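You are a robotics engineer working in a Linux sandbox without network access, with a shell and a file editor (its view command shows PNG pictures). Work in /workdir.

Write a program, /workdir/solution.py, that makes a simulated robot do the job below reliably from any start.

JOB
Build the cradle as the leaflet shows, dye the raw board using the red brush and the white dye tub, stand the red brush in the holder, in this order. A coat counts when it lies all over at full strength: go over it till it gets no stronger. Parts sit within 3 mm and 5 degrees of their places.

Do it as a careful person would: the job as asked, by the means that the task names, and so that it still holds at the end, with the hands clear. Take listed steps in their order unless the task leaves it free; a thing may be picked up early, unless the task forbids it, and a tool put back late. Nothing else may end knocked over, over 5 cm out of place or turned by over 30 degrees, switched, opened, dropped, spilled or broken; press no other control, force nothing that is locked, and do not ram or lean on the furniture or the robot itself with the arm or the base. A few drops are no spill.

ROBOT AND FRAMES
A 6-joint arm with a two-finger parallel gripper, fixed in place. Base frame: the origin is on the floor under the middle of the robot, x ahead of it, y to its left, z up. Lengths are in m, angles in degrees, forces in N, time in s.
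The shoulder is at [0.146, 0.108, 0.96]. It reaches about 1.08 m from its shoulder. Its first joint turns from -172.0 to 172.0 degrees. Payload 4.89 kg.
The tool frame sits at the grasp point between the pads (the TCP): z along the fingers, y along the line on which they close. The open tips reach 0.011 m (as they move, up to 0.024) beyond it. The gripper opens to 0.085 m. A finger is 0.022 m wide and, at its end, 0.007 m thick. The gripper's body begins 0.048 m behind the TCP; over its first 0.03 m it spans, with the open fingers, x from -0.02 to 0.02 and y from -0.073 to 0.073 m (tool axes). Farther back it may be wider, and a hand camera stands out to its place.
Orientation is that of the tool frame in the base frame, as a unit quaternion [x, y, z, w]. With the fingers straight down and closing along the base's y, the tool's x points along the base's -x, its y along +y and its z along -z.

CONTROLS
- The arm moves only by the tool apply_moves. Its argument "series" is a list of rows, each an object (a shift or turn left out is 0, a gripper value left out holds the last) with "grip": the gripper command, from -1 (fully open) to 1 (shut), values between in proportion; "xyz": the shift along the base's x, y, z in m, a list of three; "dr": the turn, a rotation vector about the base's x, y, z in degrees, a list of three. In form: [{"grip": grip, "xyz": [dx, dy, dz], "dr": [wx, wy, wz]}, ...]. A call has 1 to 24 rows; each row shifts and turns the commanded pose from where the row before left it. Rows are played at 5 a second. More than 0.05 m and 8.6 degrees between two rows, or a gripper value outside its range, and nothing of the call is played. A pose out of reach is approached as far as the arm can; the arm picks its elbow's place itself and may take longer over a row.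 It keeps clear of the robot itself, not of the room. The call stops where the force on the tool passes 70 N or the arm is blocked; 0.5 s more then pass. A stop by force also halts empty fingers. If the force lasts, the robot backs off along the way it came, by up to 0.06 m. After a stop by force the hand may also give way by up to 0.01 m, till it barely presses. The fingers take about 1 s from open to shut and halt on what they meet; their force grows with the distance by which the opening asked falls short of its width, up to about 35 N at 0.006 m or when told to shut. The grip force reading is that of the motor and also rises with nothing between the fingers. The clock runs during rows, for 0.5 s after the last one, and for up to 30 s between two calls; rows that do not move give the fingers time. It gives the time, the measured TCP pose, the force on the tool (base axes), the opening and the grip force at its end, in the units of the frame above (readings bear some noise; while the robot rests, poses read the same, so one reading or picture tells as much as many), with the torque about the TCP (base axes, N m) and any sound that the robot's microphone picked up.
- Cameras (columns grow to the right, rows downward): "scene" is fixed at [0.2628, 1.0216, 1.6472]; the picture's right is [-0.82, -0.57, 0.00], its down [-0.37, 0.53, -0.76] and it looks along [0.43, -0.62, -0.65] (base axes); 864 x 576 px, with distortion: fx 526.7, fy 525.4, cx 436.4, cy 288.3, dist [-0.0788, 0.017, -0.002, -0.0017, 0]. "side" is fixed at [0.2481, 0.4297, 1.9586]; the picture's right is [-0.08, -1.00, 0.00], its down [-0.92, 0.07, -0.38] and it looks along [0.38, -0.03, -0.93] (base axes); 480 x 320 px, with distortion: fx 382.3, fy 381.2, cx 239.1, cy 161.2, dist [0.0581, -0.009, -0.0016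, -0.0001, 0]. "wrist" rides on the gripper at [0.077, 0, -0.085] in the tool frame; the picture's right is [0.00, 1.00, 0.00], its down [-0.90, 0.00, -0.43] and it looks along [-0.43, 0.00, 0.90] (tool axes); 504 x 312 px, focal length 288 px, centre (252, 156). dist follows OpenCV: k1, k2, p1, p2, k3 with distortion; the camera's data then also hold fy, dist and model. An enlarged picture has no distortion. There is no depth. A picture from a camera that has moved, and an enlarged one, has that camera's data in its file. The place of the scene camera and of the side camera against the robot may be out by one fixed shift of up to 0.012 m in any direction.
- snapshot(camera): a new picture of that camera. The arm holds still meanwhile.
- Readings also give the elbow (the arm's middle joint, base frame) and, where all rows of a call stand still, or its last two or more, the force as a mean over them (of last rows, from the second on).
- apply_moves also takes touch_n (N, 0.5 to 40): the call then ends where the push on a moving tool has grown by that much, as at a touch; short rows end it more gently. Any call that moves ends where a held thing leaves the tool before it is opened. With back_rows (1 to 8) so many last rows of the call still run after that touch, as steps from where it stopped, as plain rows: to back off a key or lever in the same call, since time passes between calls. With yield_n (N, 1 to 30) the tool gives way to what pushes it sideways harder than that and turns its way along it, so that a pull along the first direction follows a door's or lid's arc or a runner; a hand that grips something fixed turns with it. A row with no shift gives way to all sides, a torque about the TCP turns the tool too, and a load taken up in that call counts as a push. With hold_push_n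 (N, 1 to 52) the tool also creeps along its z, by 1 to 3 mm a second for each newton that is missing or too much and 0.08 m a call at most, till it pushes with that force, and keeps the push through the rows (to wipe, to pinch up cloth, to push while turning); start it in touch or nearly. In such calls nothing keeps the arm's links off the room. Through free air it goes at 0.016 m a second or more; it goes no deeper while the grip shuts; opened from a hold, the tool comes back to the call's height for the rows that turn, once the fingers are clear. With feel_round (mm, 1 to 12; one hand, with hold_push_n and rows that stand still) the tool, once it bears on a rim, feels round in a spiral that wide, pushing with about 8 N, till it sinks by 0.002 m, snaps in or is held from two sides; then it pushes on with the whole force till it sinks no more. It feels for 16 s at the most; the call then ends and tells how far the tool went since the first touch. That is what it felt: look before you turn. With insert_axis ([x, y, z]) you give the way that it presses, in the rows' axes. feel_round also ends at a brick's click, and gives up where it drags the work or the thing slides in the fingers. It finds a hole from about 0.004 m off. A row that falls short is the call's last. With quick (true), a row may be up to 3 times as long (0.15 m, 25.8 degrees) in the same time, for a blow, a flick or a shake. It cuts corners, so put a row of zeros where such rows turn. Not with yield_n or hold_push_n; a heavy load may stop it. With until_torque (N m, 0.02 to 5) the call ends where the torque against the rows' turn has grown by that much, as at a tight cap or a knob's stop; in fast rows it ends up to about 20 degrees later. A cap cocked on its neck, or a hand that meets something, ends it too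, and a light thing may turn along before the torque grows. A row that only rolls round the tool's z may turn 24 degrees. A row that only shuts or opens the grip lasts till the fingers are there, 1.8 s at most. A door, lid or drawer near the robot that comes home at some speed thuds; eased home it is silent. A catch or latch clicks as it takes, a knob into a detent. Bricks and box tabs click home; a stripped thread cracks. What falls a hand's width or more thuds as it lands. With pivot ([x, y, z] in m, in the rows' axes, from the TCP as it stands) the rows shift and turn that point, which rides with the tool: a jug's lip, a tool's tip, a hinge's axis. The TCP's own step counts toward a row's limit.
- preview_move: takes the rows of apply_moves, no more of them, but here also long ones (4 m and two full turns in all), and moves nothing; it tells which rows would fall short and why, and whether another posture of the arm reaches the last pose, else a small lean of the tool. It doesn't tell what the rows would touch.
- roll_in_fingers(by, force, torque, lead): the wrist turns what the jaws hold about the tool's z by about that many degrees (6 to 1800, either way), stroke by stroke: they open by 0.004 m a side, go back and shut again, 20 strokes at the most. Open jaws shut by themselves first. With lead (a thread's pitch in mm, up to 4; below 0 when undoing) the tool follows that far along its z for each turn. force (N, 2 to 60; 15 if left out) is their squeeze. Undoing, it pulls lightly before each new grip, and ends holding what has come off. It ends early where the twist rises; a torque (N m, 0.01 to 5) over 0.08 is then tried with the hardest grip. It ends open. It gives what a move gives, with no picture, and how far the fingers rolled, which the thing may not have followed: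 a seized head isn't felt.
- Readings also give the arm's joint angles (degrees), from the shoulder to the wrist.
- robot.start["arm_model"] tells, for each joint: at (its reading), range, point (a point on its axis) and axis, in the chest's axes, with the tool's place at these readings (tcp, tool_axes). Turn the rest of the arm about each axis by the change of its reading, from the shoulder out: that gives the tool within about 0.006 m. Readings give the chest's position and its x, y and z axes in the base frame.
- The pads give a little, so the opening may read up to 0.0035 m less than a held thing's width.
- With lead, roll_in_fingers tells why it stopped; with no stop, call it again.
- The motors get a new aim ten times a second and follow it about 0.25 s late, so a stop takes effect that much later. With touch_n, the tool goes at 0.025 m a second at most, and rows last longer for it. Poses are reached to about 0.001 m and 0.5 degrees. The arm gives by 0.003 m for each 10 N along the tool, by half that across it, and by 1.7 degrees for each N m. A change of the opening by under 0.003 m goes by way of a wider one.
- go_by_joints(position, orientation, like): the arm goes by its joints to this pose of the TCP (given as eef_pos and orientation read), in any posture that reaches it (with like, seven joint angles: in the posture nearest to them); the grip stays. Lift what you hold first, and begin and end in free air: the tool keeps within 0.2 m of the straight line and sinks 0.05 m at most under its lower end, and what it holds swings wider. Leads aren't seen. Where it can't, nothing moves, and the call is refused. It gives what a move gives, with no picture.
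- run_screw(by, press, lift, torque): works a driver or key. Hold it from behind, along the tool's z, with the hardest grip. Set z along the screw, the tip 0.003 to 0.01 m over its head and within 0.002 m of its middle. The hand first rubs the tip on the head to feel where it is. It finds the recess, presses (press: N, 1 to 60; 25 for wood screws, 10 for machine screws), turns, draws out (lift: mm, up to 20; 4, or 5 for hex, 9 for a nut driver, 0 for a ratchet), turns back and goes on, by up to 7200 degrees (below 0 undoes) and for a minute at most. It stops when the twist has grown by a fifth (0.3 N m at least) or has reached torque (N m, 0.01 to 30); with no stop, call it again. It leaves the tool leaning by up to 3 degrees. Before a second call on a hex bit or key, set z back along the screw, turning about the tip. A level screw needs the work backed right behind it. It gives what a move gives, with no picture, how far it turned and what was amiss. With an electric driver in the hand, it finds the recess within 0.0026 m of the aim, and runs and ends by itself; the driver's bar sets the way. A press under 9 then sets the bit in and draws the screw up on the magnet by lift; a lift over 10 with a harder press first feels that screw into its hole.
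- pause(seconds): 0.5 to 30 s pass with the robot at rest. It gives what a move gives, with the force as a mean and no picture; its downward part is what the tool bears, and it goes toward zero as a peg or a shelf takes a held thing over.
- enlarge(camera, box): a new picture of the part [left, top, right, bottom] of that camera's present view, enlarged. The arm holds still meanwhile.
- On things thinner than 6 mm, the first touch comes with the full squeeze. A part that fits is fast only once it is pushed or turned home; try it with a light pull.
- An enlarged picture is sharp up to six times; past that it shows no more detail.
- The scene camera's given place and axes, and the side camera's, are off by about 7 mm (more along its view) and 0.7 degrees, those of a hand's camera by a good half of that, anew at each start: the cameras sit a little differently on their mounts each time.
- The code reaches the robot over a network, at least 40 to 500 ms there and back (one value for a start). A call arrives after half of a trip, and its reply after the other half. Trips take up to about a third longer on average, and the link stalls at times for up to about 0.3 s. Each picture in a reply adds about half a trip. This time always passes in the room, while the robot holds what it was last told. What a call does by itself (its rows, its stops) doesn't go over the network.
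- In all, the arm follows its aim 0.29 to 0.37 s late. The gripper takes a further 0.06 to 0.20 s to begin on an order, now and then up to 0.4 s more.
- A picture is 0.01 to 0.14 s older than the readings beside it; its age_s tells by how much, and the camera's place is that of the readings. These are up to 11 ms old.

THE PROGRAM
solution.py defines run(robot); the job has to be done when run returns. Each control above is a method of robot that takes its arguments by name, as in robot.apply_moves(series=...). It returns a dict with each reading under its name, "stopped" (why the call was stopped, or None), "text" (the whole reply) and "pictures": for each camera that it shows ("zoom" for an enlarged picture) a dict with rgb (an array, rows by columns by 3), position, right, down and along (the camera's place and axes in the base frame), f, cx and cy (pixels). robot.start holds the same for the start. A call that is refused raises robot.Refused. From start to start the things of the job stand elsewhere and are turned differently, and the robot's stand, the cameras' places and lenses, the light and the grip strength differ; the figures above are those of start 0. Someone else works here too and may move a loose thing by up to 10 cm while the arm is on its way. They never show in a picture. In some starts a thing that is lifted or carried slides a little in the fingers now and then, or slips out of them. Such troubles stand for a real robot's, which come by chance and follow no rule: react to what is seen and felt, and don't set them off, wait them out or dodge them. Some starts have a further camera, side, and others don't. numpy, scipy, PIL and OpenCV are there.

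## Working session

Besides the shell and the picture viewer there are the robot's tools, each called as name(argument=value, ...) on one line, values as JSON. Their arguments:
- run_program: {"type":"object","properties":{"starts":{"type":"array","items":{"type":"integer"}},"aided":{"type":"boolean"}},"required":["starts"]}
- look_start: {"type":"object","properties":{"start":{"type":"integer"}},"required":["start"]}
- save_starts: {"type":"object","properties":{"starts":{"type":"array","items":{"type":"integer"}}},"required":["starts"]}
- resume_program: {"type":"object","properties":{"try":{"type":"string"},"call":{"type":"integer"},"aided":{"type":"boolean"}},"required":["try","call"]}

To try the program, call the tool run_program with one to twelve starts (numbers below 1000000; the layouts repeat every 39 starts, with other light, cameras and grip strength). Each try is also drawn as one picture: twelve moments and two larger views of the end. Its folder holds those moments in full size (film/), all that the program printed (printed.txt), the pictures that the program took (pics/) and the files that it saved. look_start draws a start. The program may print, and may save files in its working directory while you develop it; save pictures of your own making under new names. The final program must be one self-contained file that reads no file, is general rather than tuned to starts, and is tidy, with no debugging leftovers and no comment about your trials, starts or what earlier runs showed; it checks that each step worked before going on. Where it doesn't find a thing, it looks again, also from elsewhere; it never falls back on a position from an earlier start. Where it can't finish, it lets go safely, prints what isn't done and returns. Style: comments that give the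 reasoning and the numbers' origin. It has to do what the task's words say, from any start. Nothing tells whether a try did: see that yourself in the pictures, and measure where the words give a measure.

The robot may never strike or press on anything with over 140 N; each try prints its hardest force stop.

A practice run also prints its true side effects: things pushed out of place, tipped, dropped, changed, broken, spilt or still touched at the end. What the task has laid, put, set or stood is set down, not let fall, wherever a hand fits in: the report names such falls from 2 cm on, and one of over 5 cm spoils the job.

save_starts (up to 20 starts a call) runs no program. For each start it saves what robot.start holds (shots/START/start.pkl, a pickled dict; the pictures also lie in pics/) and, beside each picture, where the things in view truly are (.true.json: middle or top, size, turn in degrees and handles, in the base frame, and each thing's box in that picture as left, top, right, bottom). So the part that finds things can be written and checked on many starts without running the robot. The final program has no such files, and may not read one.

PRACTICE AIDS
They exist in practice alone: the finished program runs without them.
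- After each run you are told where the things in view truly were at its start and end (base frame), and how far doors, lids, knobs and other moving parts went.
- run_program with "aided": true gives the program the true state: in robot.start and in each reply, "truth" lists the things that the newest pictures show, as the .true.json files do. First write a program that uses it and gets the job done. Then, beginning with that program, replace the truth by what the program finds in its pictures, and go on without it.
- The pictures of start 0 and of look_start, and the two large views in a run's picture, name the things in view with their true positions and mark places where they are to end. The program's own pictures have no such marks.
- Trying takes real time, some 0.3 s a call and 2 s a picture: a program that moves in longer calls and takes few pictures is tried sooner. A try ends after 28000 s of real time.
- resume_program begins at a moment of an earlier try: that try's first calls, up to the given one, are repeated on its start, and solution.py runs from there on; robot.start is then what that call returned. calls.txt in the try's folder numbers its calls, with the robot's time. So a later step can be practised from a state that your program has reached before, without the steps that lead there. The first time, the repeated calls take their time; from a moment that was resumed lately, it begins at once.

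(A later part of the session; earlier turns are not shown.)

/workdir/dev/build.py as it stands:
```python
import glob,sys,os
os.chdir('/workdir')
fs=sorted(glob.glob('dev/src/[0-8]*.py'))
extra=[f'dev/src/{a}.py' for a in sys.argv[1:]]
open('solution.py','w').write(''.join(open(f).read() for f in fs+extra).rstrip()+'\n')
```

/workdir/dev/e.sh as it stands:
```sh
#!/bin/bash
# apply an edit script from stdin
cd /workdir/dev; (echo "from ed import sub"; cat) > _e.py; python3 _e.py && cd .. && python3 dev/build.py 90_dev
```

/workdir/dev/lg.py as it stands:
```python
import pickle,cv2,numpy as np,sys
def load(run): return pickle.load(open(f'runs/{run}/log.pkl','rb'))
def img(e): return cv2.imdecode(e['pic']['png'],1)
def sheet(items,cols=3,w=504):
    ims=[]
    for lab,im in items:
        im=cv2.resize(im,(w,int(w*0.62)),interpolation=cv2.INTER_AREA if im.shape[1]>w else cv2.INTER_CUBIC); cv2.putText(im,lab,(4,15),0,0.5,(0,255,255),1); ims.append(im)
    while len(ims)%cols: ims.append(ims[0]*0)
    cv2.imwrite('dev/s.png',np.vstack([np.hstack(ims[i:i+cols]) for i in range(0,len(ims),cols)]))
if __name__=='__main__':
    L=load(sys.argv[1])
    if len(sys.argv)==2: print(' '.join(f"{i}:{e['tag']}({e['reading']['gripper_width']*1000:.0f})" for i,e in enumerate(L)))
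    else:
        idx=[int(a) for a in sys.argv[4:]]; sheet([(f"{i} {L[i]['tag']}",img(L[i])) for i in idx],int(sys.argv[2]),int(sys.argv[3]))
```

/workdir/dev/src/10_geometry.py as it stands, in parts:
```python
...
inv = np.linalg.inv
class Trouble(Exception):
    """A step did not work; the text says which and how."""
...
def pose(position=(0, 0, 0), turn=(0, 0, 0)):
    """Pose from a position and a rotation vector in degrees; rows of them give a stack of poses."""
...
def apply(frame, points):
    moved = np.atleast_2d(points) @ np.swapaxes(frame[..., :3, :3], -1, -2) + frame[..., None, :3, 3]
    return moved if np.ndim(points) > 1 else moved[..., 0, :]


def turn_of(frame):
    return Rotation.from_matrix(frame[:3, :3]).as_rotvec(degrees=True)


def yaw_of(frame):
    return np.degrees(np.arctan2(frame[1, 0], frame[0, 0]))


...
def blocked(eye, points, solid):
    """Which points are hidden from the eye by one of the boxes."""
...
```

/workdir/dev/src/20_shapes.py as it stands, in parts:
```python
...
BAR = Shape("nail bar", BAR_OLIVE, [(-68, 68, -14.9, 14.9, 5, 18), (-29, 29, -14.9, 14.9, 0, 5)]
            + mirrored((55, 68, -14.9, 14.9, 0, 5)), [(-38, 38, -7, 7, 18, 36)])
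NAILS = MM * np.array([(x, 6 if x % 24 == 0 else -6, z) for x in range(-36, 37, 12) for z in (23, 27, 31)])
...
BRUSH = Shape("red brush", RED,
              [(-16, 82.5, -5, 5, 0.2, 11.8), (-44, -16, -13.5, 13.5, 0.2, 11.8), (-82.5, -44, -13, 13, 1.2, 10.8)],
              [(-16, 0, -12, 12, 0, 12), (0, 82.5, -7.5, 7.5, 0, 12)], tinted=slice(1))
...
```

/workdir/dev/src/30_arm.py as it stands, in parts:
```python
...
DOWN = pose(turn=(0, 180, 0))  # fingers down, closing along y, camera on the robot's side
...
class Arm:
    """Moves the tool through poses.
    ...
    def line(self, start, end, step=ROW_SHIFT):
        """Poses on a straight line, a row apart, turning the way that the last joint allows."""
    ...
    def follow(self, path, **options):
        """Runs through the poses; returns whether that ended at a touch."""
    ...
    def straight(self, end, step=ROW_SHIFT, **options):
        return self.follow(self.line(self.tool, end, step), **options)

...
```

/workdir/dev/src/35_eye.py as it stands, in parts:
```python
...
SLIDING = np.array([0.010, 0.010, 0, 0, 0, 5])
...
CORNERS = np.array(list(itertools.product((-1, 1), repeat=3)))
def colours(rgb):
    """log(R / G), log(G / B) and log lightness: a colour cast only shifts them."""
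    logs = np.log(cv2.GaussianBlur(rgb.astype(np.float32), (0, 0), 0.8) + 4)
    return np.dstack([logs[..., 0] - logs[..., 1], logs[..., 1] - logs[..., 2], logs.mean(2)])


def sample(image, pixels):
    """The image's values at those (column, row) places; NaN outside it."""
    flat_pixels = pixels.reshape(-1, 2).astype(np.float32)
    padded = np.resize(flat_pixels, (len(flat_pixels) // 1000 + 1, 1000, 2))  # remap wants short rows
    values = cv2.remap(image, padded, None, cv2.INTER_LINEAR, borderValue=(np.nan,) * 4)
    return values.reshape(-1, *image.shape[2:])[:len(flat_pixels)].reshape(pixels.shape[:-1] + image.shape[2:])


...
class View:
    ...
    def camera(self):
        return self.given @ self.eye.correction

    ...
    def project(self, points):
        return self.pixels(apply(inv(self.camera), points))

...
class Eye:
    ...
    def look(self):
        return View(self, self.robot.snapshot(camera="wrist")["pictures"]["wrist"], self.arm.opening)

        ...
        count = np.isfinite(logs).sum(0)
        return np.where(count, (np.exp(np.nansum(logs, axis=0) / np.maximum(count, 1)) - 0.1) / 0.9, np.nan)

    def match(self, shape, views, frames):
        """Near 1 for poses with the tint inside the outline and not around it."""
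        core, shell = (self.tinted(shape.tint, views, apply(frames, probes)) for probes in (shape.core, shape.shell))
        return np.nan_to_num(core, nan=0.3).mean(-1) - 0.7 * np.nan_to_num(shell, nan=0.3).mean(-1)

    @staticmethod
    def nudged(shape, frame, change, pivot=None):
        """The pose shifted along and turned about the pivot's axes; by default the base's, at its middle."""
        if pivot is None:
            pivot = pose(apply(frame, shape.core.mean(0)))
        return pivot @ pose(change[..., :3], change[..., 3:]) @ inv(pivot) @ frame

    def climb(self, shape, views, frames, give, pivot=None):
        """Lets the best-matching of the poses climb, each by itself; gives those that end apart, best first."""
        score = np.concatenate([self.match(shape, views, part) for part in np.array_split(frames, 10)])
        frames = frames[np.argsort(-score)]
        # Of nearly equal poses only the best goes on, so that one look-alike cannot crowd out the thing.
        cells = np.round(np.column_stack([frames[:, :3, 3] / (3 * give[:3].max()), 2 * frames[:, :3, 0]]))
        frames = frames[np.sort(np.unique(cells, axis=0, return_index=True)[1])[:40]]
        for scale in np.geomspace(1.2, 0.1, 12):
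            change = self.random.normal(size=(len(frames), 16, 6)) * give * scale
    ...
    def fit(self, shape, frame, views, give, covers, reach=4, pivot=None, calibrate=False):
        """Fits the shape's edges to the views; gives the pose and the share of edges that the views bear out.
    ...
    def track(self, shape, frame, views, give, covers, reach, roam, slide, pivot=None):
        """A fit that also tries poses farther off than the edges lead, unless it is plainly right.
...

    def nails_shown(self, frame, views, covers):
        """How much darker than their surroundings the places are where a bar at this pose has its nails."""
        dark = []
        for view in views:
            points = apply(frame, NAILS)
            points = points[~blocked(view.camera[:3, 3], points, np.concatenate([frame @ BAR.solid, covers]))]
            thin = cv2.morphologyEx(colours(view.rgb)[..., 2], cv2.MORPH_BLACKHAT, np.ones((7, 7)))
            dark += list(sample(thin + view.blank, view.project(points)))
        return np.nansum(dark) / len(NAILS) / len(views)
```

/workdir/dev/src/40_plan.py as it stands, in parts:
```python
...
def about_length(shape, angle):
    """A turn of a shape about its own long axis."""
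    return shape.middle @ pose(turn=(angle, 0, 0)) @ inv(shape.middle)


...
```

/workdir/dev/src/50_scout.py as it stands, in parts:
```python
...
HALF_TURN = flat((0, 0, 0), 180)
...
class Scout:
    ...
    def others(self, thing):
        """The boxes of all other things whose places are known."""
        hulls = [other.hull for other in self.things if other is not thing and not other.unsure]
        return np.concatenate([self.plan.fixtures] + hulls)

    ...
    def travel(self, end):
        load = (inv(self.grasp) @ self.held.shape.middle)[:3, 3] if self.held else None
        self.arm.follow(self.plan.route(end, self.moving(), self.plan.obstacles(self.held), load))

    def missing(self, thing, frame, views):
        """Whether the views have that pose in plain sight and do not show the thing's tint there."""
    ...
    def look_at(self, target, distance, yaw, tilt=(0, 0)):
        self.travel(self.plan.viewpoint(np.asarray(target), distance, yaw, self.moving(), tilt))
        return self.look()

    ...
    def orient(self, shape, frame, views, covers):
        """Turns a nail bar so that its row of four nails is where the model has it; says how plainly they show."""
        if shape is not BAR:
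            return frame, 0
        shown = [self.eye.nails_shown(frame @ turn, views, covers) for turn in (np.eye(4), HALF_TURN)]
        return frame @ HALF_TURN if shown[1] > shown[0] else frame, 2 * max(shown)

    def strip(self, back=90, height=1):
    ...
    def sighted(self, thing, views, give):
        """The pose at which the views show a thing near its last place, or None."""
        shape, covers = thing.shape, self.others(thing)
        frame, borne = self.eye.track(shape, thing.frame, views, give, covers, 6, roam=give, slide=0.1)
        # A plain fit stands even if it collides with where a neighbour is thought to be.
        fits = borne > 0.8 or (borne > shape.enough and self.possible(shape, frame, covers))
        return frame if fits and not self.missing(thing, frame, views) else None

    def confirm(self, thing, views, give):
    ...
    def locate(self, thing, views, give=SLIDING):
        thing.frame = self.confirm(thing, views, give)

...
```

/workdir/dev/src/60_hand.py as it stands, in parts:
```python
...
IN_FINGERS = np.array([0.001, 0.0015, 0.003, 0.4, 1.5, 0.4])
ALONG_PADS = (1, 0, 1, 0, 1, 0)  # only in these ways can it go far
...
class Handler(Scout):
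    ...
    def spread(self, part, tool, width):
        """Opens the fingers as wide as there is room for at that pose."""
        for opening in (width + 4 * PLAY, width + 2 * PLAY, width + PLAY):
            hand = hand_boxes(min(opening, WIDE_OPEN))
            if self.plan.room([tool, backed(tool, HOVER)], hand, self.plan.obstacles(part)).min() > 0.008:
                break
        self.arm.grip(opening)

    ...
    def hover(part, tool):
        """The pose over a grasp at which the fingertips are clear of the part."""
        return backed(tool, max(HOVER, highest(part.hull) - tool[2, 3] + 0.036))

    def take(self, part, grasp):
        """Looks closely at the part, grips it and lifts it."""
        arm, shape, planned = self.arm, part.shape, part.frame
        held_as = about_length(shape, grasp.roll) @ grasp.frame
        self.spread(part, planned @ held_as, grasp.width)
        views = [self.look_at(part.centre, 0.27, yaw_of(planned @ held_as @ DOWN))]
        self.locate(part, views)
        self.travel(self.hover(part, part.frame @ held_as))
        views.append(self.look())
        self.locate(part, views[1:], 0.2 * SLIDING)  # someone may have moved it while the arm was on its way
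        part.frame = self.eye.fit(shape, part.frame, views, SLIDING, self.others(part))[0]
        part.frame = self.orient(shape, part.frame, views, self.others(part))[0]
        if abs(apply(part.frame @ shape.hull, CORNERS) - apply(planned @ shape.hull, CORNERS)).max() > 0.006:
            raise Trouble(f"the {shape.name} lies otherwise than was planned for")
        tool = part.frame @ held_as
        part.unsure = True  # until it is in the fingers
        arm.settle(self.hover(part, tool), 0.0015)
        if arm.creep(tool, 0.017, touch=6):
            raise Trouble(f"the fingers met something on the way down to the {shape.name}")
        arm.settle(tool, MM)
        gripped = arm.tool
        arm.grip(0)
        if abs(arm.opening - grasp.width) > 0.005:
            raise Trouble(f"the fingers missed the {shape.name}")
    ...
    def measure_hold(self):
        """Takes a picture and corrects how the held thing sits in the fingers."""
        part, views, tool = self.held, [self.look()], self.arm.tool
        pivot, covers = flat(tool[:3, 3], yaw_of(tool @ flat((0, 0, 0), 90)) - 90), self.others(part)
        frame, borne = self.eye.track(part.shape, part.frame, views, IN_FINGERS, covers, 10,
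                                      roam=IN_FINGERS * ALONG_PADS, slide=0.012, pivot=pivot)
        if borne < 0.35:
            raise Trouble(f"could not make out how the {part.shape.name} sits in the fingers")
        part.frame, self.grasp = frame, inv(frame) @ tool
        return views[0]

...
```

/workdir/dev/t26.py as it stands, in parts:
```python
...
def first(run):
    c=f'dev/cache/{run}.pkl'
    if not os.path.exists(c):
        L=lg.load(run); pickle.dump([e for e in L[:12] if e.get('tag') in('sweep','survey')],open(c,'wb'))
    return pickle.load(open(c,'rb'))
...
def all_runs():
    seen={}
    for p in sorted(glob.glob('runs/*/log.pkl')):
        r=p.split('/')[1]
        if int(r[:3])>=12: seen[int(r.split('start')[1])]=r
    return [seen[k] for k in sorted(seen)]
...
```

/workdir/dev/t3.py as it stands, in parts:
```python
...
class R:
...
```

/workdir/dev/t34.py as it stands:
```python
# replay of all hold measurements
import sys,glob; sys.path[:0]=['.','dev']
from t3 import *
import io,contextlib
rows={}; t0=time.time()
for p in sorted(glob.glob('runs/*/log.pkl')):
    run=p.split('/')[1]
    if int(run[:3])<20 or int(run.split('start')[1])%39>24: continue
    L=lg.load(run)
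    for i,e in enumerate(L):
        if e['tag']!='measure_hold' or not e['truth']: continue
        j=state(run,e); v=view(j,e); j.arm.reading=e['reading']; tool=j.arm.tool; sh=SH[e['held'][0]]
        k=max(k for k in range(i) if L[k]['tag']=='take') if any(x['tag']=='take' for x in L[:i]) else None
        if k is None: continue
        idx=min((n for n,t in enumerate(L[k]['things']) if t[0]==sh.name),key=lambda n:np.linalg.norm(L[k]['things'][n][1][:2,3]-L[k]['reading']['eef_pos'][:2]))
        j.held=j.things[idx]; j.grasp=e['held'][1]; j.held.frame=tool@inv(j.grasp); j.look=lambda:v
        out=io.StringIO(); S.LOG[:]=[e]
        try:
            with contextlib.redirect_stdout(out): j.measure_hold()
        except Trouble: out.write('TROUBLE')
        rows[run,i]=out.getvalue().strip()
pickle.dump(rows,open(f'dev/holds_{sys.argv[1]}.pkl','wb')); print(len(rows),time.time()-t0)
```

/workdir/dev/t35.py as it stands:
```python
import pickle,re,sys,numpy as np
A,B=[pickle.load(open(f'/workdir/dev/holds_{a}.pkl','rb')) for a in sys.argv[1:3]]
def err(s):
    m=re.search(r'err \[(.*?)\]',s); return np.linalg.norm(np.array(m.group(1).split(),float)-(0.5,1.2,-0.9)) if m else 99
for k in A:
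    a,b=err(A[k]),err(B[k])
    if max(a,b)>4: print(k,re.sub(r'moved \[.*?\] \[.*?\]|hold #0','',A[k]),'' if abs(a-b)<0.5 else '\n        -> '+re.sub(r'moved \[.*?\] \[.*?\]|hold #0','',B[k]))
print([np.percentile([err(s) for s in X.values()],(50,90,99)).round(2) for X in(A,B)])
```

View /workdir/dev/s.png

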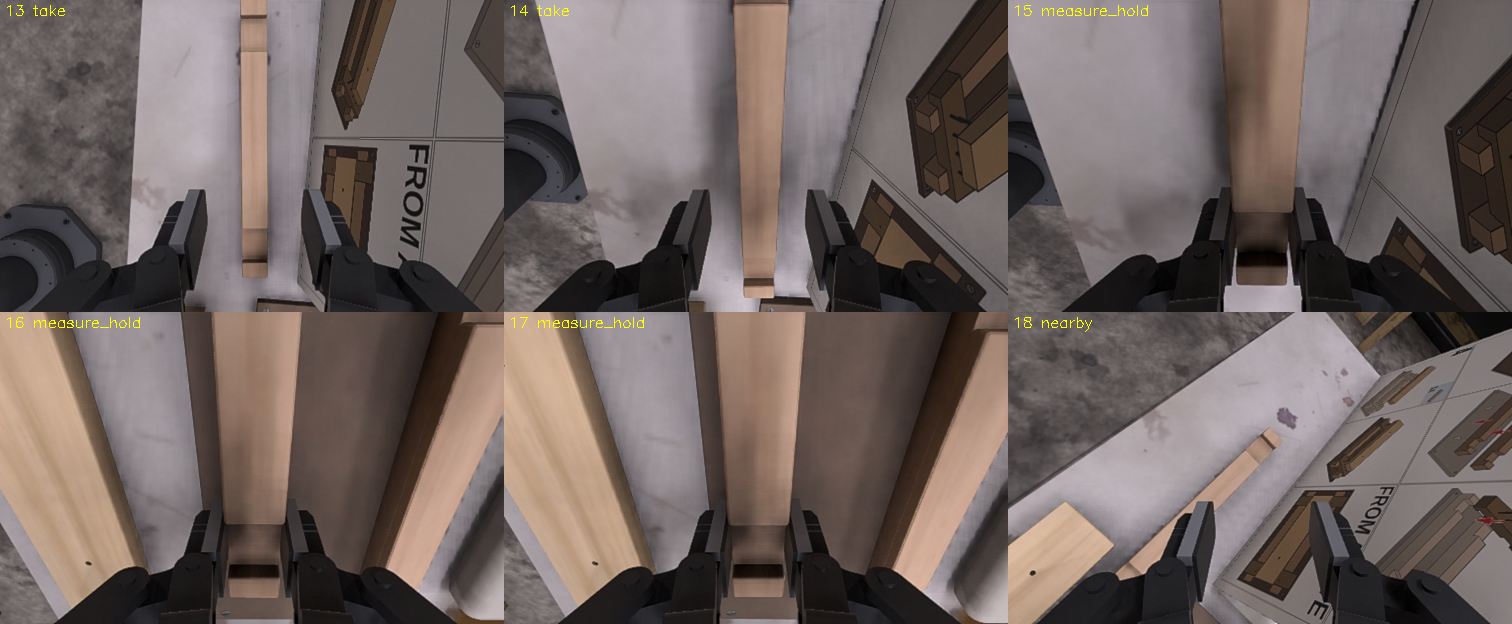

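```bash
cd /workdir && export OMP_NUM_THREADS=1 OPENBLAS_NUM_THREADS=1 && dev/e.sh <<'EOF'
sub('60','''        frame, borne = self.eye.track(part.shape, part.frame, views, IN_FINGERS, covers, 10,
                                      roam=IN_FINGERS * ALONG_PADS, slide=0.012, pivot=pivot)
''','''        slide = 0.012 if part.shape is BRUSH else 0.1  # a part may have been moved along between the open fingers
        frame, borne = self.eye.track(part.shape, part.frame, views, IN_FINGERS, covers, 10,
                                      roam=IN_FINGERS * ALONG_PADS, slide=slide, pivot=pivot)
''')
sub('35','''    def nails_shown(self, frame, views, covers):
        """How much darker than their surroundings the places are where a bar at this pose has its nails."""
        dark = []
        for view in views:
            points = apply(frame, NAILS)
            points = points[~blocked(view.camera[:3, 3], points, np.concatenate([frame @ BAR.solid, covers]))]
            thin = cv2.morphologyEx(colours(view.rgb)[..., 2], cv2.MORPH_BLACKHAT, np.ones((7, 7)))
            dark += list(sample(thin + view.blank, view.project(points)))
        return np.nansum(dark) / len(NAILS) / len(views)
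''','''    @staticmethod
    def nails_shown(frame, view, covers):
        """How much darker than their surroundings the places are where a bar at this pose has its nails."""
        points = apply(frame, NAILS)
        points = points[~blocked(view.camera[:3, 3], points, np.concatenate([frame @ BAR.solid, covers]))]
        thin = cv2.morphologyEx(colours(view.rgb)[..., 2], cv2.MORPH_BLACKHAT, np.ones((7, 7)))
        return np.nansum(sample(thin + view.blank, view.project(points))) / len(NAILS)
''')
sub('50','''        shown = [self.eye.nails_shown(frame @ turn, views, covers) for turn in (np.eye(4), HALF_TURN)]
        return frame @ HALF_TURN if shown[1] > shown[0] else frame, 2 * max(shown)
''','''        ways = frame, frame @ HALF_TURN
        shown = np.array([[self.eye.nails_shown(way, view, covers) for way in ways] for view in views])
        # Seen along the bar, the nails of a row run together and both ways look alike; such views have no say.
        # From above the right way shows ten times as plainly as the wrong one.
        telling = shown.max(1) > 2 * shown.min(1) + 0.01
        return ways[shown[telling].sum(0).argmax()], 2 * shown.mean(0).max()
''')
sub('50','''        return frame if fits and not self.missing(thing, frame, views) else None
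''','''        return self.orient(shape, frame, views, covers)[0] if fits and not self.missing(thing, frame, views) else None
''')
sub('60','''        held_as = about_length(shape, grasp.roll) @ grasp.frame
        self.spread(part, planned @ held_as, grasp.width)
        views = [self.look_at(part.centre, 0.27, yaw_of(planned @ held_as @ DOWN))]
        self.locate(part, views)
        self.travel(self.hover(part, part.frame @ held_as))
        views.append(self.look())
        self.locate(part, views[1:], 0.2 * SLIDING)  # someone may have moved it while the arm was on its way
        part.frame = self.eye.fit(shape, part.frame, views, SLIDING, self.others(part))[0]
        part.frame = self.orient(shape, part.frame, views, self.others(part))[0]
        if abs(apply(part.frame @ shape.hull, CORNERS) - apply(planned @ shape.hull, CORNERS)).max() > 0.006:
            raise Trouble(f"the {shape.name} lies otherwise than was planned for")
        tool = part.frame @ held_as
''','''
        def aim():
            if abs(apply(part.frame @ shape.hull, CORNERS) - apply(planned @ shape.hull, CORNERS)).max() > 0.006:
                raise Trouble(f"the {shape.name} lies otherwise than was planned for")
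            return part.frame @ about_length(shape, grasp.roll) @ grasp.frame

        self.spread(part, aim(), grasp.width)
        views = [self.look_at(part.centre, 0.27, yaw_of(aim() @ DOWN))]
        self.locate(part, views)
        self.travel(self.hover(part, aim()))
        views.append(self.look())
        self.locate(part, views[1:], 0.2 * SLIDING)  # someone may have moved it while the arm was on its way
        part.frame = self.eye.fit(shape, part.frame, views, SLIDING, self.others(part))[0]
        tool = aim()
''')
EOF
python3 dev/t34.py new2; python3 dev/t35.py new new2 | grep -B1 -E -- "->|array"
```

```text
1802 147.00187277793884
('020_start8', 43)  q0.78  bearer err [-0.3  3.  -5.5] yaw -0.3 tilt 179/0 
        ->  q0.78  bearer err [ 0.1  2.3 -8.2] yaw -0.1 tilt 178/0
--
('020_start8', 75)  q0.67  bearer err [0.2 1.  2.9] yaw -0.3 tilt 0/180 
        ->  q0.86  bearer err [ 0.3 20.5  2.3] yaw -0.3 tilt 1/180
--
('032_start80', 15)  q0.58  bearer err [  5.5 -88.8   0.9] yaw -0.3 tilt 0/1 
        ->  q0.76  bearer err [-1.9  1.6  1.7] yaw -0.5 tilt 0/1
('032_start80', 16)  q0.60  bearer err [ -1.8 -87.4   0.7] yaw -0.1 tilt 0/1 
        ->  q0.64  bearer err [-1.7 -4.2  1.2] yaw -0.0 tilt 1/1
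('032_start80', 17)  q0.57  bearer err [ -0.8 -86.4   0.2] yaw 0.4 
        ->  q0.66  bearer err [-1.5  3.3  0.3] yaw 0.4 tilt 2/0
--
('041_start249', 13)  q0.90  bearer err [ 0.3 -0.2 -4.8] yaw -0.1 tilt 1/1 
[array([ 1.93,  3.23, 12.55]), array([ 1.93,  3.23, 12.26])]
```

```bash
cd /workdir && export OMP_NUM_THREADS=1 OPENBLAS_NUM_THREADS=1 && dev/e.sh <<'EOF'
sub('60','''        def aim():
            if abs(apply(part.frame @ shape.hull, CORNERS) - apply(planned @ shape.hull, CORNERS)).max() > 0.006:
''','''        def aim(within=0.02):
            if abs(apply(part.frame @ shape.hull, CORNERS) - apply(planned @ shape.hull, CORNERS)).max() > within:
''')
sub('60','''        tool = aim()
''','''        tool = aim(within=0.006)
''')
sub('60','''            raise Trouble(f"the {shape.name} caught on something as it was lifted")
        self.measure_hold()
''','''            raise Trouble(f"the {shape.name} caught on something as it was lifted")
        self.measure_hold()
        if abs(self.grasp - grasp.frame)[0, 3] > 0.025:
            raise Trouble(f"the {shape.name} was gripped too far along")
''')
EOF
python3 - <<'EOF'
import sys; sys.path[:0]=['.','dev']
import lg
A,B=lg.load('041_start280'),lg.load('041_start197')
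print([e['tag'] for e in A],[e['tag'] for e in B][:20])
lg.sheet([(f'280 {i}',lg.img(A[i])) for i in(0,1,2,3,5,7)]+[(f'197 {i}',lg.img(B[i])) for i in(0,1,2,3,5,7)],3,504)
EOF
head -20 runs/041_start197/log.txt
```

```text
['sweep', 'sweep', 'sweep', 'survey', 'survey', 'survey', 'survey', 'survey', 'sweep', 'sweep', 'sweep', 'sweep'] ['sweep', 'sweep', 'sweep', 'survey', 'survey', 'survey', 'survey', 'survey', 'sweep', 'sweep', 'sweep', 'sweep', 'sweep', 'sweep', 'sweep', 'sweep']
Not done: stopped early: did not find the bearer
```

View /workdir/dev/s.png

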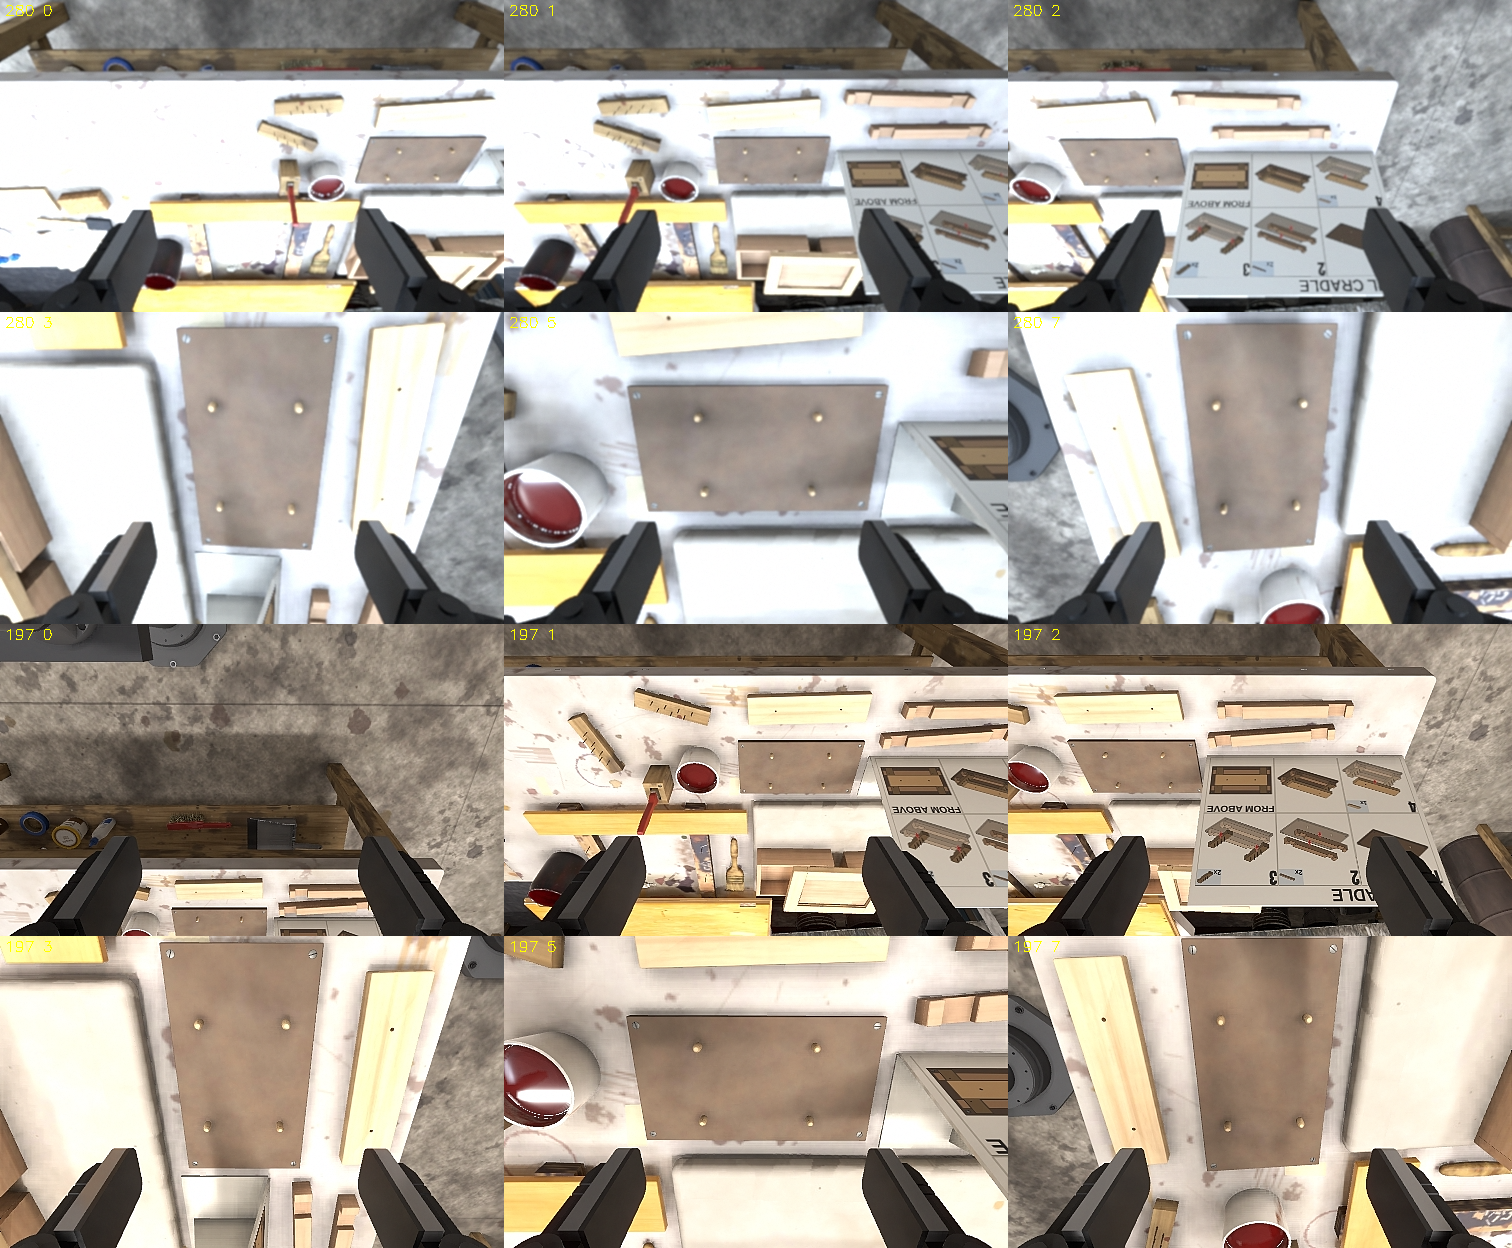

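```bash
cd /workdir && python3 - <<'EOF'
import sys,glob; sys.path[:0]=['.','dev']
from t26 import *
B=lg.load('041_start197')
for e in B[:3]: print({k:e['reading'][k] for k in('clock','eef_pos','orientation','joint angles','stopped')}, e['pic']['position'],e['pic']['along'])
for run in all_runs():
    L=first(run)
    if not L: continue
    r=L[0]['reading']
    if abs(np.array(r['eef_pos'])-(0.55,-0.2,1.25)).max()>0.008 or abs(abs(r['orientation'][3])-0.13)>0.02: print(run,r['eef_pos'],r['orientation'],r['joint angles'])
for n in range(25): s=R(n).start; print(n,s['eef_pos'],s['orientation'],s['joint angles'])
EOF
head -8 runs/041_start197/calls.txt | cut -c1-300
```

```text
{'clock': 1.0, 'eef_pos': [0.204, 0.3258, 1.2827], 'orientation': [0.0, 1.0, 0.001, 0.0], 'joint angles': [44.1, -17.6, 0.0, 83.5, 66.0, 90.0, 44.0], 'stopped': None} [0.1274 0.3247 1.3662] [ 4.305e-01  4.000e-04 -9.026e-01]
{'clock': 4.6, 'eef_pos': [0.5503, 0.1484, 1.2486], 'orientation': [0.002, 0.991, -0.002, 0.131], 'joint angles': [2.0, -6.7, 0.0, 85.8, 94.2, 90.8, 2.1], 'stopped': None} [0.4545 0.1479 1.3091] [ 0.6506 -0.0046 -0.7593]
{'clock': 8.1, 'eef_pos': [0.5506, 0.5006, 1.2509], 'orientation': [-0.001, 0.991, 0.002, 0.131], 'joint angles': [37.7, 23.7, 0.0, 49.3, 85.2, 99.0, 36.6], 'stopped': None} [0.4544 0.4988 1.3115] [ 0.6504  0.0037 -0.7596]
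041_start197 [0.204, 0.3258, 1.2827] [0.0, 1.0, 0.001, 0.0] [44.1, -17.6, 0.0, 83.5, 66.0, 90.0, 44.0]
0 [0.4621, -0.1488, 1.2427] [0.0, 1.0, 0.0, 0.0] [-38.5, -9.5, 0.0, 83.9, 74.4, 90.0, -38.5]
1 [0.2831, 0.3272, 1.293] [0.0, 1.0, 0.0, 0.0] [36.0, -11.6, 0.0, 77.7, 66.1, 90.0, 36.0]
2 [0.379, 0.2984, 1.231] [0.0, 1.0, 0.0, 0.0] [25.2, -8.8, 0.0, 85.1, 76.3, 90.0, 25.2]
3 [0.4724, 0.0436, 1.2659] [0.0, 1.0, 0.0, 0.0] [-12.8, -10.5, 0.0, 81.1, 70.7, 90.0, -12.8]
4 [0.4977, -0.108, 1.1947] [0.0, 1.0, 0.0, 0.0] [-31.1, -7.8, 0.0, 89.7, 81.9, 90.0, -31.1]
5 [0.5138, -0.1732, 1.2234] [0.0, 1.0, 0.0, 0.0] [-36.9, -2.2, 0.0, 80.4, 78.2, 90.0, -36.9]
6 [0.4389, 0.1802, 1.2143] [0.0, 1.0, 0.001, 0.0] [6.8, -11.7, 0.0, 89.9, 78.2, 89.9, 6.8]
7 [0.3883, 0.2725, 1.2158] [0.0, 1.0, 0.0, 0.0] [21.4, -10.7, 0.0, 88.9, 78.3, 90.0, 21.4]
8 [0.3736, 0.3059, 1.2469] [0.0, 1.0, 0.0, 0.0] [26.5, -8.1, 0.0, 82.1, 74.0, 90.0, 26.5]
9 [0.5564, 0.0683, 1.1936] [0.0, 1.0, 0.0, 0.001] [-7.6, -0.8, 0.0, 83.4, 82.6, 90.0, -7.6]
10 [0.4653, -0.0925, 1.2235] [0.0, 1.0, -0.001, 0.0] [-31.6, -12.0, 0.0, 88.8, 76.8, 90.0, -31.6]
11 [0.2815, 0.3955, 1.2115] [0.0, 1.0, 0.001, 0.0] [43.6, -7.1, 0.0, 86.6, 79.5, 89.9, 43.6]
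12 [0.3705, 0.115, 1.2952] [0.0, 1.0, 0.0, 0.0] [-3.5, -20.1, 0.0, 83.1, 63.0, 90.0, -3.5]
13 [0.2598, 0.3529, 1.2951] [0.0, 1.0, 0.001, 0.0] [41.1, -10.3, 0.0, 76.4, 66.1, 89.9, 41.2]
14 [0.255, 0.3899, 1.1886] [0.0, 1.0, 0.0, 0.0] [45.5, -10.0, 0.0, 92.4, 82.4, 90.0, 45.5]
15 [0.4229, 0.218, 1.2387] [0.0, 1.0, 0.0, 0.001] [12.6, -10.5, 0.0, 85.3, 74.9, 90.0, 12.5]
16 [0.4439, -0.3421, 1.2241] [0.0, 1.0, 0.0, 0.0] [-56.8, 1.7, 0.0, 76.3, 78.1, 90.0, -56.8]
17 [0.5224, -0.2176, 1.2009] [0.0, 1.0, 0.0, 0.0] [-40.4, 0.7, 0.0, 80.8, 81.5, 90.0, -40.4]
18 [0.4817, -0.1537, 1.2212] [0.0, 1.0, 0.0, 0.0] [-37.4, -7.4, 0.0, 85.4, 78.0, 90.0, -37.4]
19 [0.5502, -0.1086, 1.2059] [0.0, 1.0, 0.0, 0.0] [-28.0, -0.5, 0.0, 81.2, 80.8, 90.0, -27.9]
20 [0.4831, -0.2715, 1.2413] [0.0, 1.0, 0.0, 0.0] [-48.1, 0.7, 0.0, 74.8, 75.5, 90.0, -48.1]
21 [0.4418, 0.1722, 1.2294] [0.0, 1.0, 0.0, 0.0] [5.6, -11.3, 0.0, 87.4, 76.0, 90.0, 5.6]
22 [0.3571, 0.32, 1.1937] [0.0, 1.0, 0.0, 0.0] [29.3, -9.8, 0.0, 91.5, 81.7, 90.0, 29.3]
23 [0.3264, 0.2098, 1.2265] [0.0, 1.0, 0.0, 0.0] [15.0, -22.5, 0.0, 95.3, 72.8, 90.0, 15.0]
24 [0.3358, 0.3725, 1.252] [0.0, 1.0, 0.0, 0.0] [36.7, -4.4, 0.0, 78.1, 73.7, 90.0, 36.7]
1 1.0 s apply_moves
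2 1.1 s snapshot
3 4.6 s apply_moves
4 4.8 s snapshot
5 8.1 s apply_moves
6 8.2 s snapshot
7 16.0 s apply_moves
8 16.1 s snapshot
```

```bash
cd /workdir && cat > dev/src/97_first.py <<'EOF'


def run(robot):
    arm=Arm(robot); print(robot.start['eef_pos'],robot.start['joint angles'])
    end=pose((0.55,-0.2,1.25),(0,-15,0))@DOWN
    st=[arm.tool]+arm.line(arm.tool,end)
    rows=[{"xyz": (b[:3, 3] - a[:3, 3]).tolist(), "dr": turn_of(b @ inv(a)).tolist()} for a, b in zip(st, st[1:])]
    print(robot.preview_move(series=rows)['text'][:900])
    arm.follow(st[1:]+[end]); print({k:v for k,v in arm.reading.items() if k not in('pictures',)})
    mid=pose((0.55,arm.tool[1,3],1.25))@DOWN
    arm.straight(mid); print(arm.reading['text'][:300])
    arm.straight(end); print(arm.reading['text'][:300])
EOF
python3 dev/build.py 97_first
```

```text
(no output)
```

run_program(starts=[197], aided=true)

```text
start 197: the program ran to its end; ended at 8 s after 4 calls; force stops 0; side effects: none; picture: runs/042_start197/film.png
truly, at the start (base frame, m): notched bearer middle [0.71, 0.55, 0.812], turned -89.0 degrees; short nail bar middle [0.705, -0.006, 0.818], turned 163.0 degrees; notched bearer middle [0.768, 0.525, 0.812], turned -85.0 degrees; short nail bar middle [0.789, -0.176, 0.818], turned 107.0 degrees; raw board middle [0.708, 0.244, 0.808], turned -88.0 degrees; red brush middle [0.878, -0.065, 0.886], turned -90.0 degrees; white dye tub middle [0.841, 0.027, 0.828], turned 40.0 degrees; holder top [0.878, -0.065, 0.804], turned -90.0 degrees
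truly, at the end (base frame, m): notched bearer middle [0.71, 0.55, 0.812], turned -89.0 degrees; short nail bar middle [0.705, -0.006, 0.818], turned 163.0 degrees; notched bearer middle [0.768, 0.525, 0.812], turned -85.0 degrees; short nail bar middle [0.789, -0.176, 0.818], turned 107.0 degrees; raw board middle [0.708, 0.244, 0.808], turned -88.0 degrees; red brush middle [0.878, -0.065, 0.886], turned -90.0 degrees; white dye tub middle [0.841, 0.027, 0.828], turned 40.0 degrees; holder top [0.878, -0.065, 0.804], turned -90.0 degrees
.03 m and 1.0 degrees)\njoints allow a turn about the tool's z of: [130.0, -220.0]\nchest position: [-0.0001, 0.0001, 0.9599]\nchest axes: [[1.0, 0.0, 0.0], [0.0, 1.0, 0.0], [0.0, 0.0, 1.0]]", 'clock': 1.1, 'eef_pos': [0.2038, 0.326, 1.2835], 'orientation': [0.0, 1.0, 0.001, 0.0], 'ft_force': [0.7, 0.7, -0.5], 'ft_torque': [0.03, -0.02, 0.0], 'gripper_width': 0.0852, 'grasp_force': 0.0, 'joint angles': [44.1, -17.5, 0.0, 83.4, 65.9, 90.0, 44.1], 'elbow': [-0.038, -0.084, 1.3645], 'out of reach, approached as far as the arm can': "row 1 (row 1: the arm would meet the robot's body; short by 0.03 m and 1.0 degrees)", "joints allow a turn about the tool's z of": [130.0, -220.0], 'chest position': [-0.0001, 0.0001, 0.9599], 'chest axes': [[1.0, 0.0, 0.0], [0.0, 1.0, 0.0], [0.0, 0.0, 1.0]], 'truth': [{'name': 'notched bearer', 'centre': [0.71, 0.55, 0.812], 'size': [0.25, 0.024, 0.024], 'yaw': -89.0, 'tilt': 0, 'foot_top_z': [0.8, 0.824]}, {'name': 'short nail bar', 'centre': [0.705, -0.006, 0.818], 'size': [0.03, 0.136, 0.036], 'yaw': 163.0, 'tilt': 0, 'foot_top_z': [0.8, 0.836]}, {'name': 'notched bearer', 'centre': [0.768, 0.525, 0.812], 'size': [0.25, 0.024, 0.024], 'yaw': -85.0, 'tilt': 0, 'foot_top_z': [0.8, 0.824]}, {'name': 'short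 nail bar', 'centre': [0.789, -0.176, 0.818], 'size': [0.03, 0.136, 0.036], 'yaw': 107.0, 'tilt': 0, 'foot_top_z': [0.8, 0.836]}, {'name': 'raw board', 'centre': [0.708, 0.244, 0.808], 'size': [0.224, 0.056, 0.017], 'yaw': -88.0, 'tilt': 0, 'foot_top_z': [0.8, 0.817]}, {'name': 'red brush', 'centre': [0.878, -0.065, 0.886], 'size': [0.012, 0.028, 0.165], 'yaw': -90.0, 'tilt': 0, 'foot_top_z': [0.804, 0.969]}, {'name': 'white dye tub', 'centre': [0.841, 0.027, 0.828], 'size': [0.088, 0.086, 0.056], 'yaw': 40.0, 'tilt': 0, 'foot_top_z': [0.8, 0.856]}, {'name': 'holder', 'top': [0.878, -0.065, 0.804], 'size': [0.017, 0.033], 'yaw': -90.0}]}
clock: 4.1
eef_pos: [0.5505, 0.3244, 1.2483]
orientation: [0.0, 1.0, 0.0, 0.0]
ft_force: [-0.5, 0.2, 0.1]
mean force: [0.52, 0.3, 0.37]
ft_torque: [-0.03, -0.01, -0.03]
gripper_width: 0.0852
grasp_force: 0.1
joint angles: [20.3, 13.3, 0.0, 59.3, 72.7, 90.0, 20.3]
elbow: [0.1509, 0.04, 1.3758]
joints
clock: 8.1
eef_pos: [0.5503, -0.2015, 1.2504]
orientation: [0.0, 0.991, 0.0, 0.131]
ft_force: [0.4, 0.1, 0.2]
mean force: [0.43, -0.36, 0.09]
ft_torque: [0.02, 0.03, 0.02]
gripper_width: 0.0852
grasp_force: 0.1
joint angles: [-41.7, -3.8, 0.0, 82.0, 89.5, 80.1, -40.7]
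elbow: [0.0468, 0.0228, 1.3816]
```

```bash
cd /workdir && python3 dev/build.py 90_dev && python3 - <<'EOF'
import sys,glob,pickle,numpy as np; sys.path[:0]=['.','dev']
import lg
rows=[]
for p in glob.glob('shots/*/start.pkl'):
    s=pickle.load(open(p,'rb')); rows.append((int(p.split('/')[1]),*s['eef_pos'],*s['joint angles'],*s['orientation']))
A=np.array(rows); print(len(A)); print(A.min(0),A.max(0))
for k in (1,2,3,4,5): o=A[np.argsort(A[:,k])]; print(k,o[:4,[0,1,2,3,4,5]].tolist(),o[-2:,[0,1,2,3,4,5]].tolist())
for p in sorted(glob.glob('runs/*/log.pkl')):
    for i,e in enumerate(lg.load(p.split('/')[1])):
        for k,v in e.get('reading',{}).items():
            if 'reach' in k: print(p,i,e.get('tag'),v)
EOF
```

```text
185
[ 0.0000e+00  1.9930e-01 -3.5180e-01  1.1874e+00 -6.3400e+01 -2.2500e+01
  0.0000e+00  7.4800e+01  6.3000e+01  8.9900e+01 -6.3400e+01 -1.0000e-03
  1.0000e+00 -1.0000e-03 -1.0000e-03] [4.140e+02 5.601e-01 4.539e-01 1.296e+00 5.450e+01 3.000e+00 0.000e+00
 9.590e+01 8.350e+01 9.010e+01 5.450e+01 1.000e-03 1.000e+00 1.000e-03
 2.000e-03]
1 [[197.0, 0.1993, 0.3329, 1.2834, 45.5, -16.9], [177.0, 0.2019, 0.4291, 1.248, 54.5, -6.1], [282.0, 0.2239, 0.4182, 1.1956, 51.3, -8.0], [217.0, 0.2314, 0.3116, 1.2769, 39.0, -17.9]] [[392.0, 0.5599, -0.0247, 1.2149, -18.3, -0.4], [216.0, 0.5601, 0.0303, 1.1961, -12.0, -0.8]]
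2 [[211.0, 0.4286, -0.3518, 1.225, -58.9, 1.1], [16.0, 0.4439, -0.3421, 1.2241, -56.8, 1.7], [168.0, 0.4585, -0.3222, 1.1997, -54.1, 0.9], [330.0, 0.4185, -0.3183, 1.2361, -57.8, -2.7]] [[177.0, 0.2019, 0.4291, 1.248, 54.5, -6.1], [368.0, 0.3309, 0.4539, 1.1882, 44.5, 3.0]]
3 [[195.0, 0.4612, 0.3188, 1.1874, 23.3, 0.7], [368.0, 0.3309, 0.4539, 1.1882, 44.5, 3.0], [238.0, 0.4037, 0.3195, 1.1882, 26.3, -5.3], [398.0, 0.5182, 0.1853, 1.1885, 6.3, -1.8]] [[237.0, 0.2528, 0.2946, 1.2955, 34.4, -17.4], [391.0, 0.4371, -0.117, 1.296, -37.1, -11.6]]
4 [[252.0, 0.32, -0.2199, 1.2868, -63.4, -19.4], [211.0, 0.4286, -0.3518, 1.225, -58.9, 1.1], [330.0, 0.4185, -0.3183, 1.2361, -57.8, -2.7], [16.0, 0.4439, -0.3421, 1.2241, -56.8, 1.7]] [[282.0, 0.2239, 0.4182, 1.1956, 51.3, -8.0], [177.0, 0.2019, 0.4291, 1.248, 54.5, -6.1]]
5 [[23.0, 0.3264, 0.2098, 1.2265, 15.0, -22.5], [294.0, 0.3253, 0.2112, 1.2572, 15.3, -21.1], [323.0, 0.3874, -0.026, 1.2886, -28.6, -20.9], [317.0, 0.3732, -0.1062, 1.2844, -42.6, -20.8]] [[164.0, 0.475, 0.3194, 1.1989, 22.8, 2.5], [368.0, 0.3309, 0.4539, 1.1882, 44.5, 3.0]]
runs/017_start0/log.pkl 10 dropped row 1 (row 1: joint 3 at its end (1 is at the shoulder); short by 0.027 m and 0.0 degrees)
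runs/020_start1/log.pkl 22 sweep row 4 (row 4: joint 3 at its end (1 is at the shoulder); short by 0.023 m and 3.0 degrees)
runs/020_start1/log.pkl 41 sweep row 4 (row 4: joint 3 at its end (1 is at the shoulder); short by 0.024 m and 4.0 degrees)
runs/020_start1/log.pkl 60 sweep row 4 (row 4: joint 3 at its end (1 is at the shoulder); short by 0.022 m and 3.0 degrees)
runs/020_start1/log.pkl 79 sweep row 4 (row 4: joint 3 at its end (1 is at the shoulder); short by 0.029 m and 5.0 degrees)
runs/020_start4/log.pkl 22 sweep row 3 (row 3: joint 3 at its end (1 is at the shoulder); short by 0.011 m and 2.0 degrees)
runs/020_start4/log.pkl 47 sweep row 3 (row 3: joint 3 at its end (1 is at the shoulder); short by 0.034 m and 4.0 degrees)
runs/020_start4/log.pkl 66 sweep row 3 (row 3: joint 3 at its end (1 is at the shoulder); short by 0.023 m and 3.0 degrees)
runs/020_start4/log.pkl 88 sweep row 3 (row 3: joint 3 at its end (1 is at the shoulder); short by 0.03 m and 4.0 degrees)
runs/020_start5/log.pkl 22 sweep row 3 (row 3: joint 3 at its end (1 is at the shoulder); short by 0.034 m and 4.0 degrees)
runs/020_start5/log.pkl 39 sweep row 3 (row 3: joint 3 at its end (1 is at the shoulder); short by 0.029 m and 4.0 degrees)
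runs/020_start5/log.pkl 58 sweep row 3 (row 3: joint 3 at its end (1 is at the shoulder); short by 0.009 m and 1.0 degrees)
runs/020_start5/log.pkl 77 sweep row 3 (row 3: joint 3 at its end (1 is at the shoulder); short by 0.031 m and 3.0 degrees)
runs/020_start5/log.pkl 96 sweep row 3 (row 3: joint 3 at its end (1 is at the shoulder); short by 0.011 m and 1.0 degrees)
runs/020_start6/log.pkl 22 sweep row 4 (row 4: joint 3 at its end (1 is at the shoulder); short by 0.025 m and 4.0 degrees)
runs/020_start6/log.pkl 41 sweep row 4 (row 4: joint 3 at its end (1 is at the shoulder); short by 0.027 m and 4.0 degrees)
runs/020_start6/log.pkl 60 sweep row 4 (row 4: joint 3 at its end (1 is at the shoulder); short by 0.011 m and 1.0 degrees)
runs/020_start6/log.pkl 79 sweep row 10 (row 10: joint 3 at its end (1 is at the shoulder); short by 0.02 m and 2.0 degrees)
runs/020_start6/log.pkl 121 sweep row 4 (row 4: joint 3 at its end (1 is at the shoulder); short by 0.029 m and 4.0 degrees)
runs/020_start6/log.pkl 143 sweep row 2 (row 2: joint 3 at its end (1 is at the shoulder); short by 0.007 m and 1.0 degrees)
runs/020_start7/log.pkl 22 sweep row 3 (row 3: joint 3 at its end (1 is at the shoulder); short by 0.029 m and 4.0 degrees)
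runs/020_start7/log.pkl 42 sweep row 3 (row 3: joint 3 at its end (1 is at the shoulder); short by 0.019 m and 3.0 degrees)
runs/020_start7/log.pkl 61 sweep row 4 (row 4: joint 3 at its end (1 is at the shoulder); short by 0.032 m and 4.0 degrees)
runs/020_start7/log.pkl 83 sweep row 6 (row 6: joint 3 at its end (1 is at the shoulder); short by 0.04 m and 3.0 degrees)
runs/020_start7/log.pkl 105 sweep row 3 (row 3: joint 3 at its end (1 is at the shoulder); short by 0.033 m and 5.0 degrees)
runs/020_start8/log.pkl 22 sweep row 4 (row 4: joint 3 at its end (1 is at the shoulder); short by 0.008 m and 1.0 degrees)
runs/020_start8/log.pkl 77 measure_hold row 2 (row 2: the arm would meet the robot's body; short by 0.009 m and 5.0 degrees)
runs/020_start8/log.pkl 78 measure_hold row 1 (row 1: the arm would meet the robot's body; short by 0.026 m and 5.0 degrees)
runs/020_start8/log.pkl 79 measure_hold row 1 (row 1: the arm would meet the robot's body; short by 0.025 m and 5.0 degrees)
runs/023_start12/log.pkl 42 sweep row 3 (row 3: joint 3 at its end (1 is at the shoulder); short by 0.028 m and 3.0 degrees)
runs/023_start12/log.pkl 58 sweep row 2 (row 2: joint 3 at its end (1 is at the shoulder); short by 0.013 m and 2.0 degrees)
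runs/023_start12/log.pkl 71 sweep row 2 (row 2: joint 3 at its end (1 is at the shoulder); short by 0.011 m and 1.0 degrees)
runs/023_start12/log.pkl 87 sweep row 1 (row 1: joint 3 at its end (1 is at the shoulder); short by 0.035 m and 2.0 degrees)
runs/023_start12/log.pkl 100 sweep row 2 (row 2: joint 3 at its end (1 is at the shoulder); short by 0.014 m and 2.0 degrees)
runs/023_start12/log.pkl 116 sweep row 4 (row 4: joint 3 at its end (1 is at the shoulder); short by 0.01 m and 3.0 degrees)
runs/023_start12/log.pkl 129 sweep row 3 (row 3: joint 3 at its end (1 is at the shoulder); short by 0.027 m and 0.0 degrees)
runs/023_start12/log.pkl 145 sweep row 1 (row 1: joint 3 at its end (1 is at the shoulder); short by 0.02 m and 2.0 degrees)
runs/023_start15/log.pkl 20 sweep row 3 (row 3: joint 3 at its end (1 is at the shoulder); short by 0.031 m and 4.0 degrees)
runs/023_start15/log.pkl 33 sweep row 3 (row 3: joint 3 at its end (1 is at the shoulder); short by 0.027 m and 0.0 degrees)
runs/023_start16/log.pkl 8 sweep row 10 (row 10: joint 3 at its end (1 is at the shoulder); short by 0.01 m and 1.0 degrees)
runs/023_start19/log.pkl 73 sweep row 3 (row 3: joint 3 at its end (1 is at the shoulder); short by 0.029 m and 4.0 degrees)
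runs/023_start19/log.pkl 86 sweep row 3 (row 3: joint 3 at its end (1 is at the shoulder); short by 0.025 m and 0.0 degrees)
runs/023_start19/log.pkl 99 sweep row 3 (row 3: joint 3 at its end (1 is at the shoulder); short by 0.026 m and 0.0 degrees)
runs/023_start19/log.pkl 115 sweep row 2 (row 2: joint 3 at its end (1 is at the shoulder); short by 0.018 m and 2.0 degrees)
runs/023_start19/log.pkl 128 sweep row 3 (row 3: joint 3 at its end (1 is at the shoulder); short by 0.029 m and 4.0 degrees)
runs/023_start19/log.pkl 141 sweep row 2 (row 2: joint 3 at its end (1 is at the shoulder); short by 0.021 m and 3.0 degrees)
runs/028_start61/log.pkl 103 take row 7 (row 7: joint 3 at its end (1 is at the shoulder); short by 0.004 m and 1.0 degrees)
runs/041_start197/log.pkl 0 sweep row 1 (row 1: the arm would meet the robot's body; short by 0.03 m and 1.0 degrees)
```

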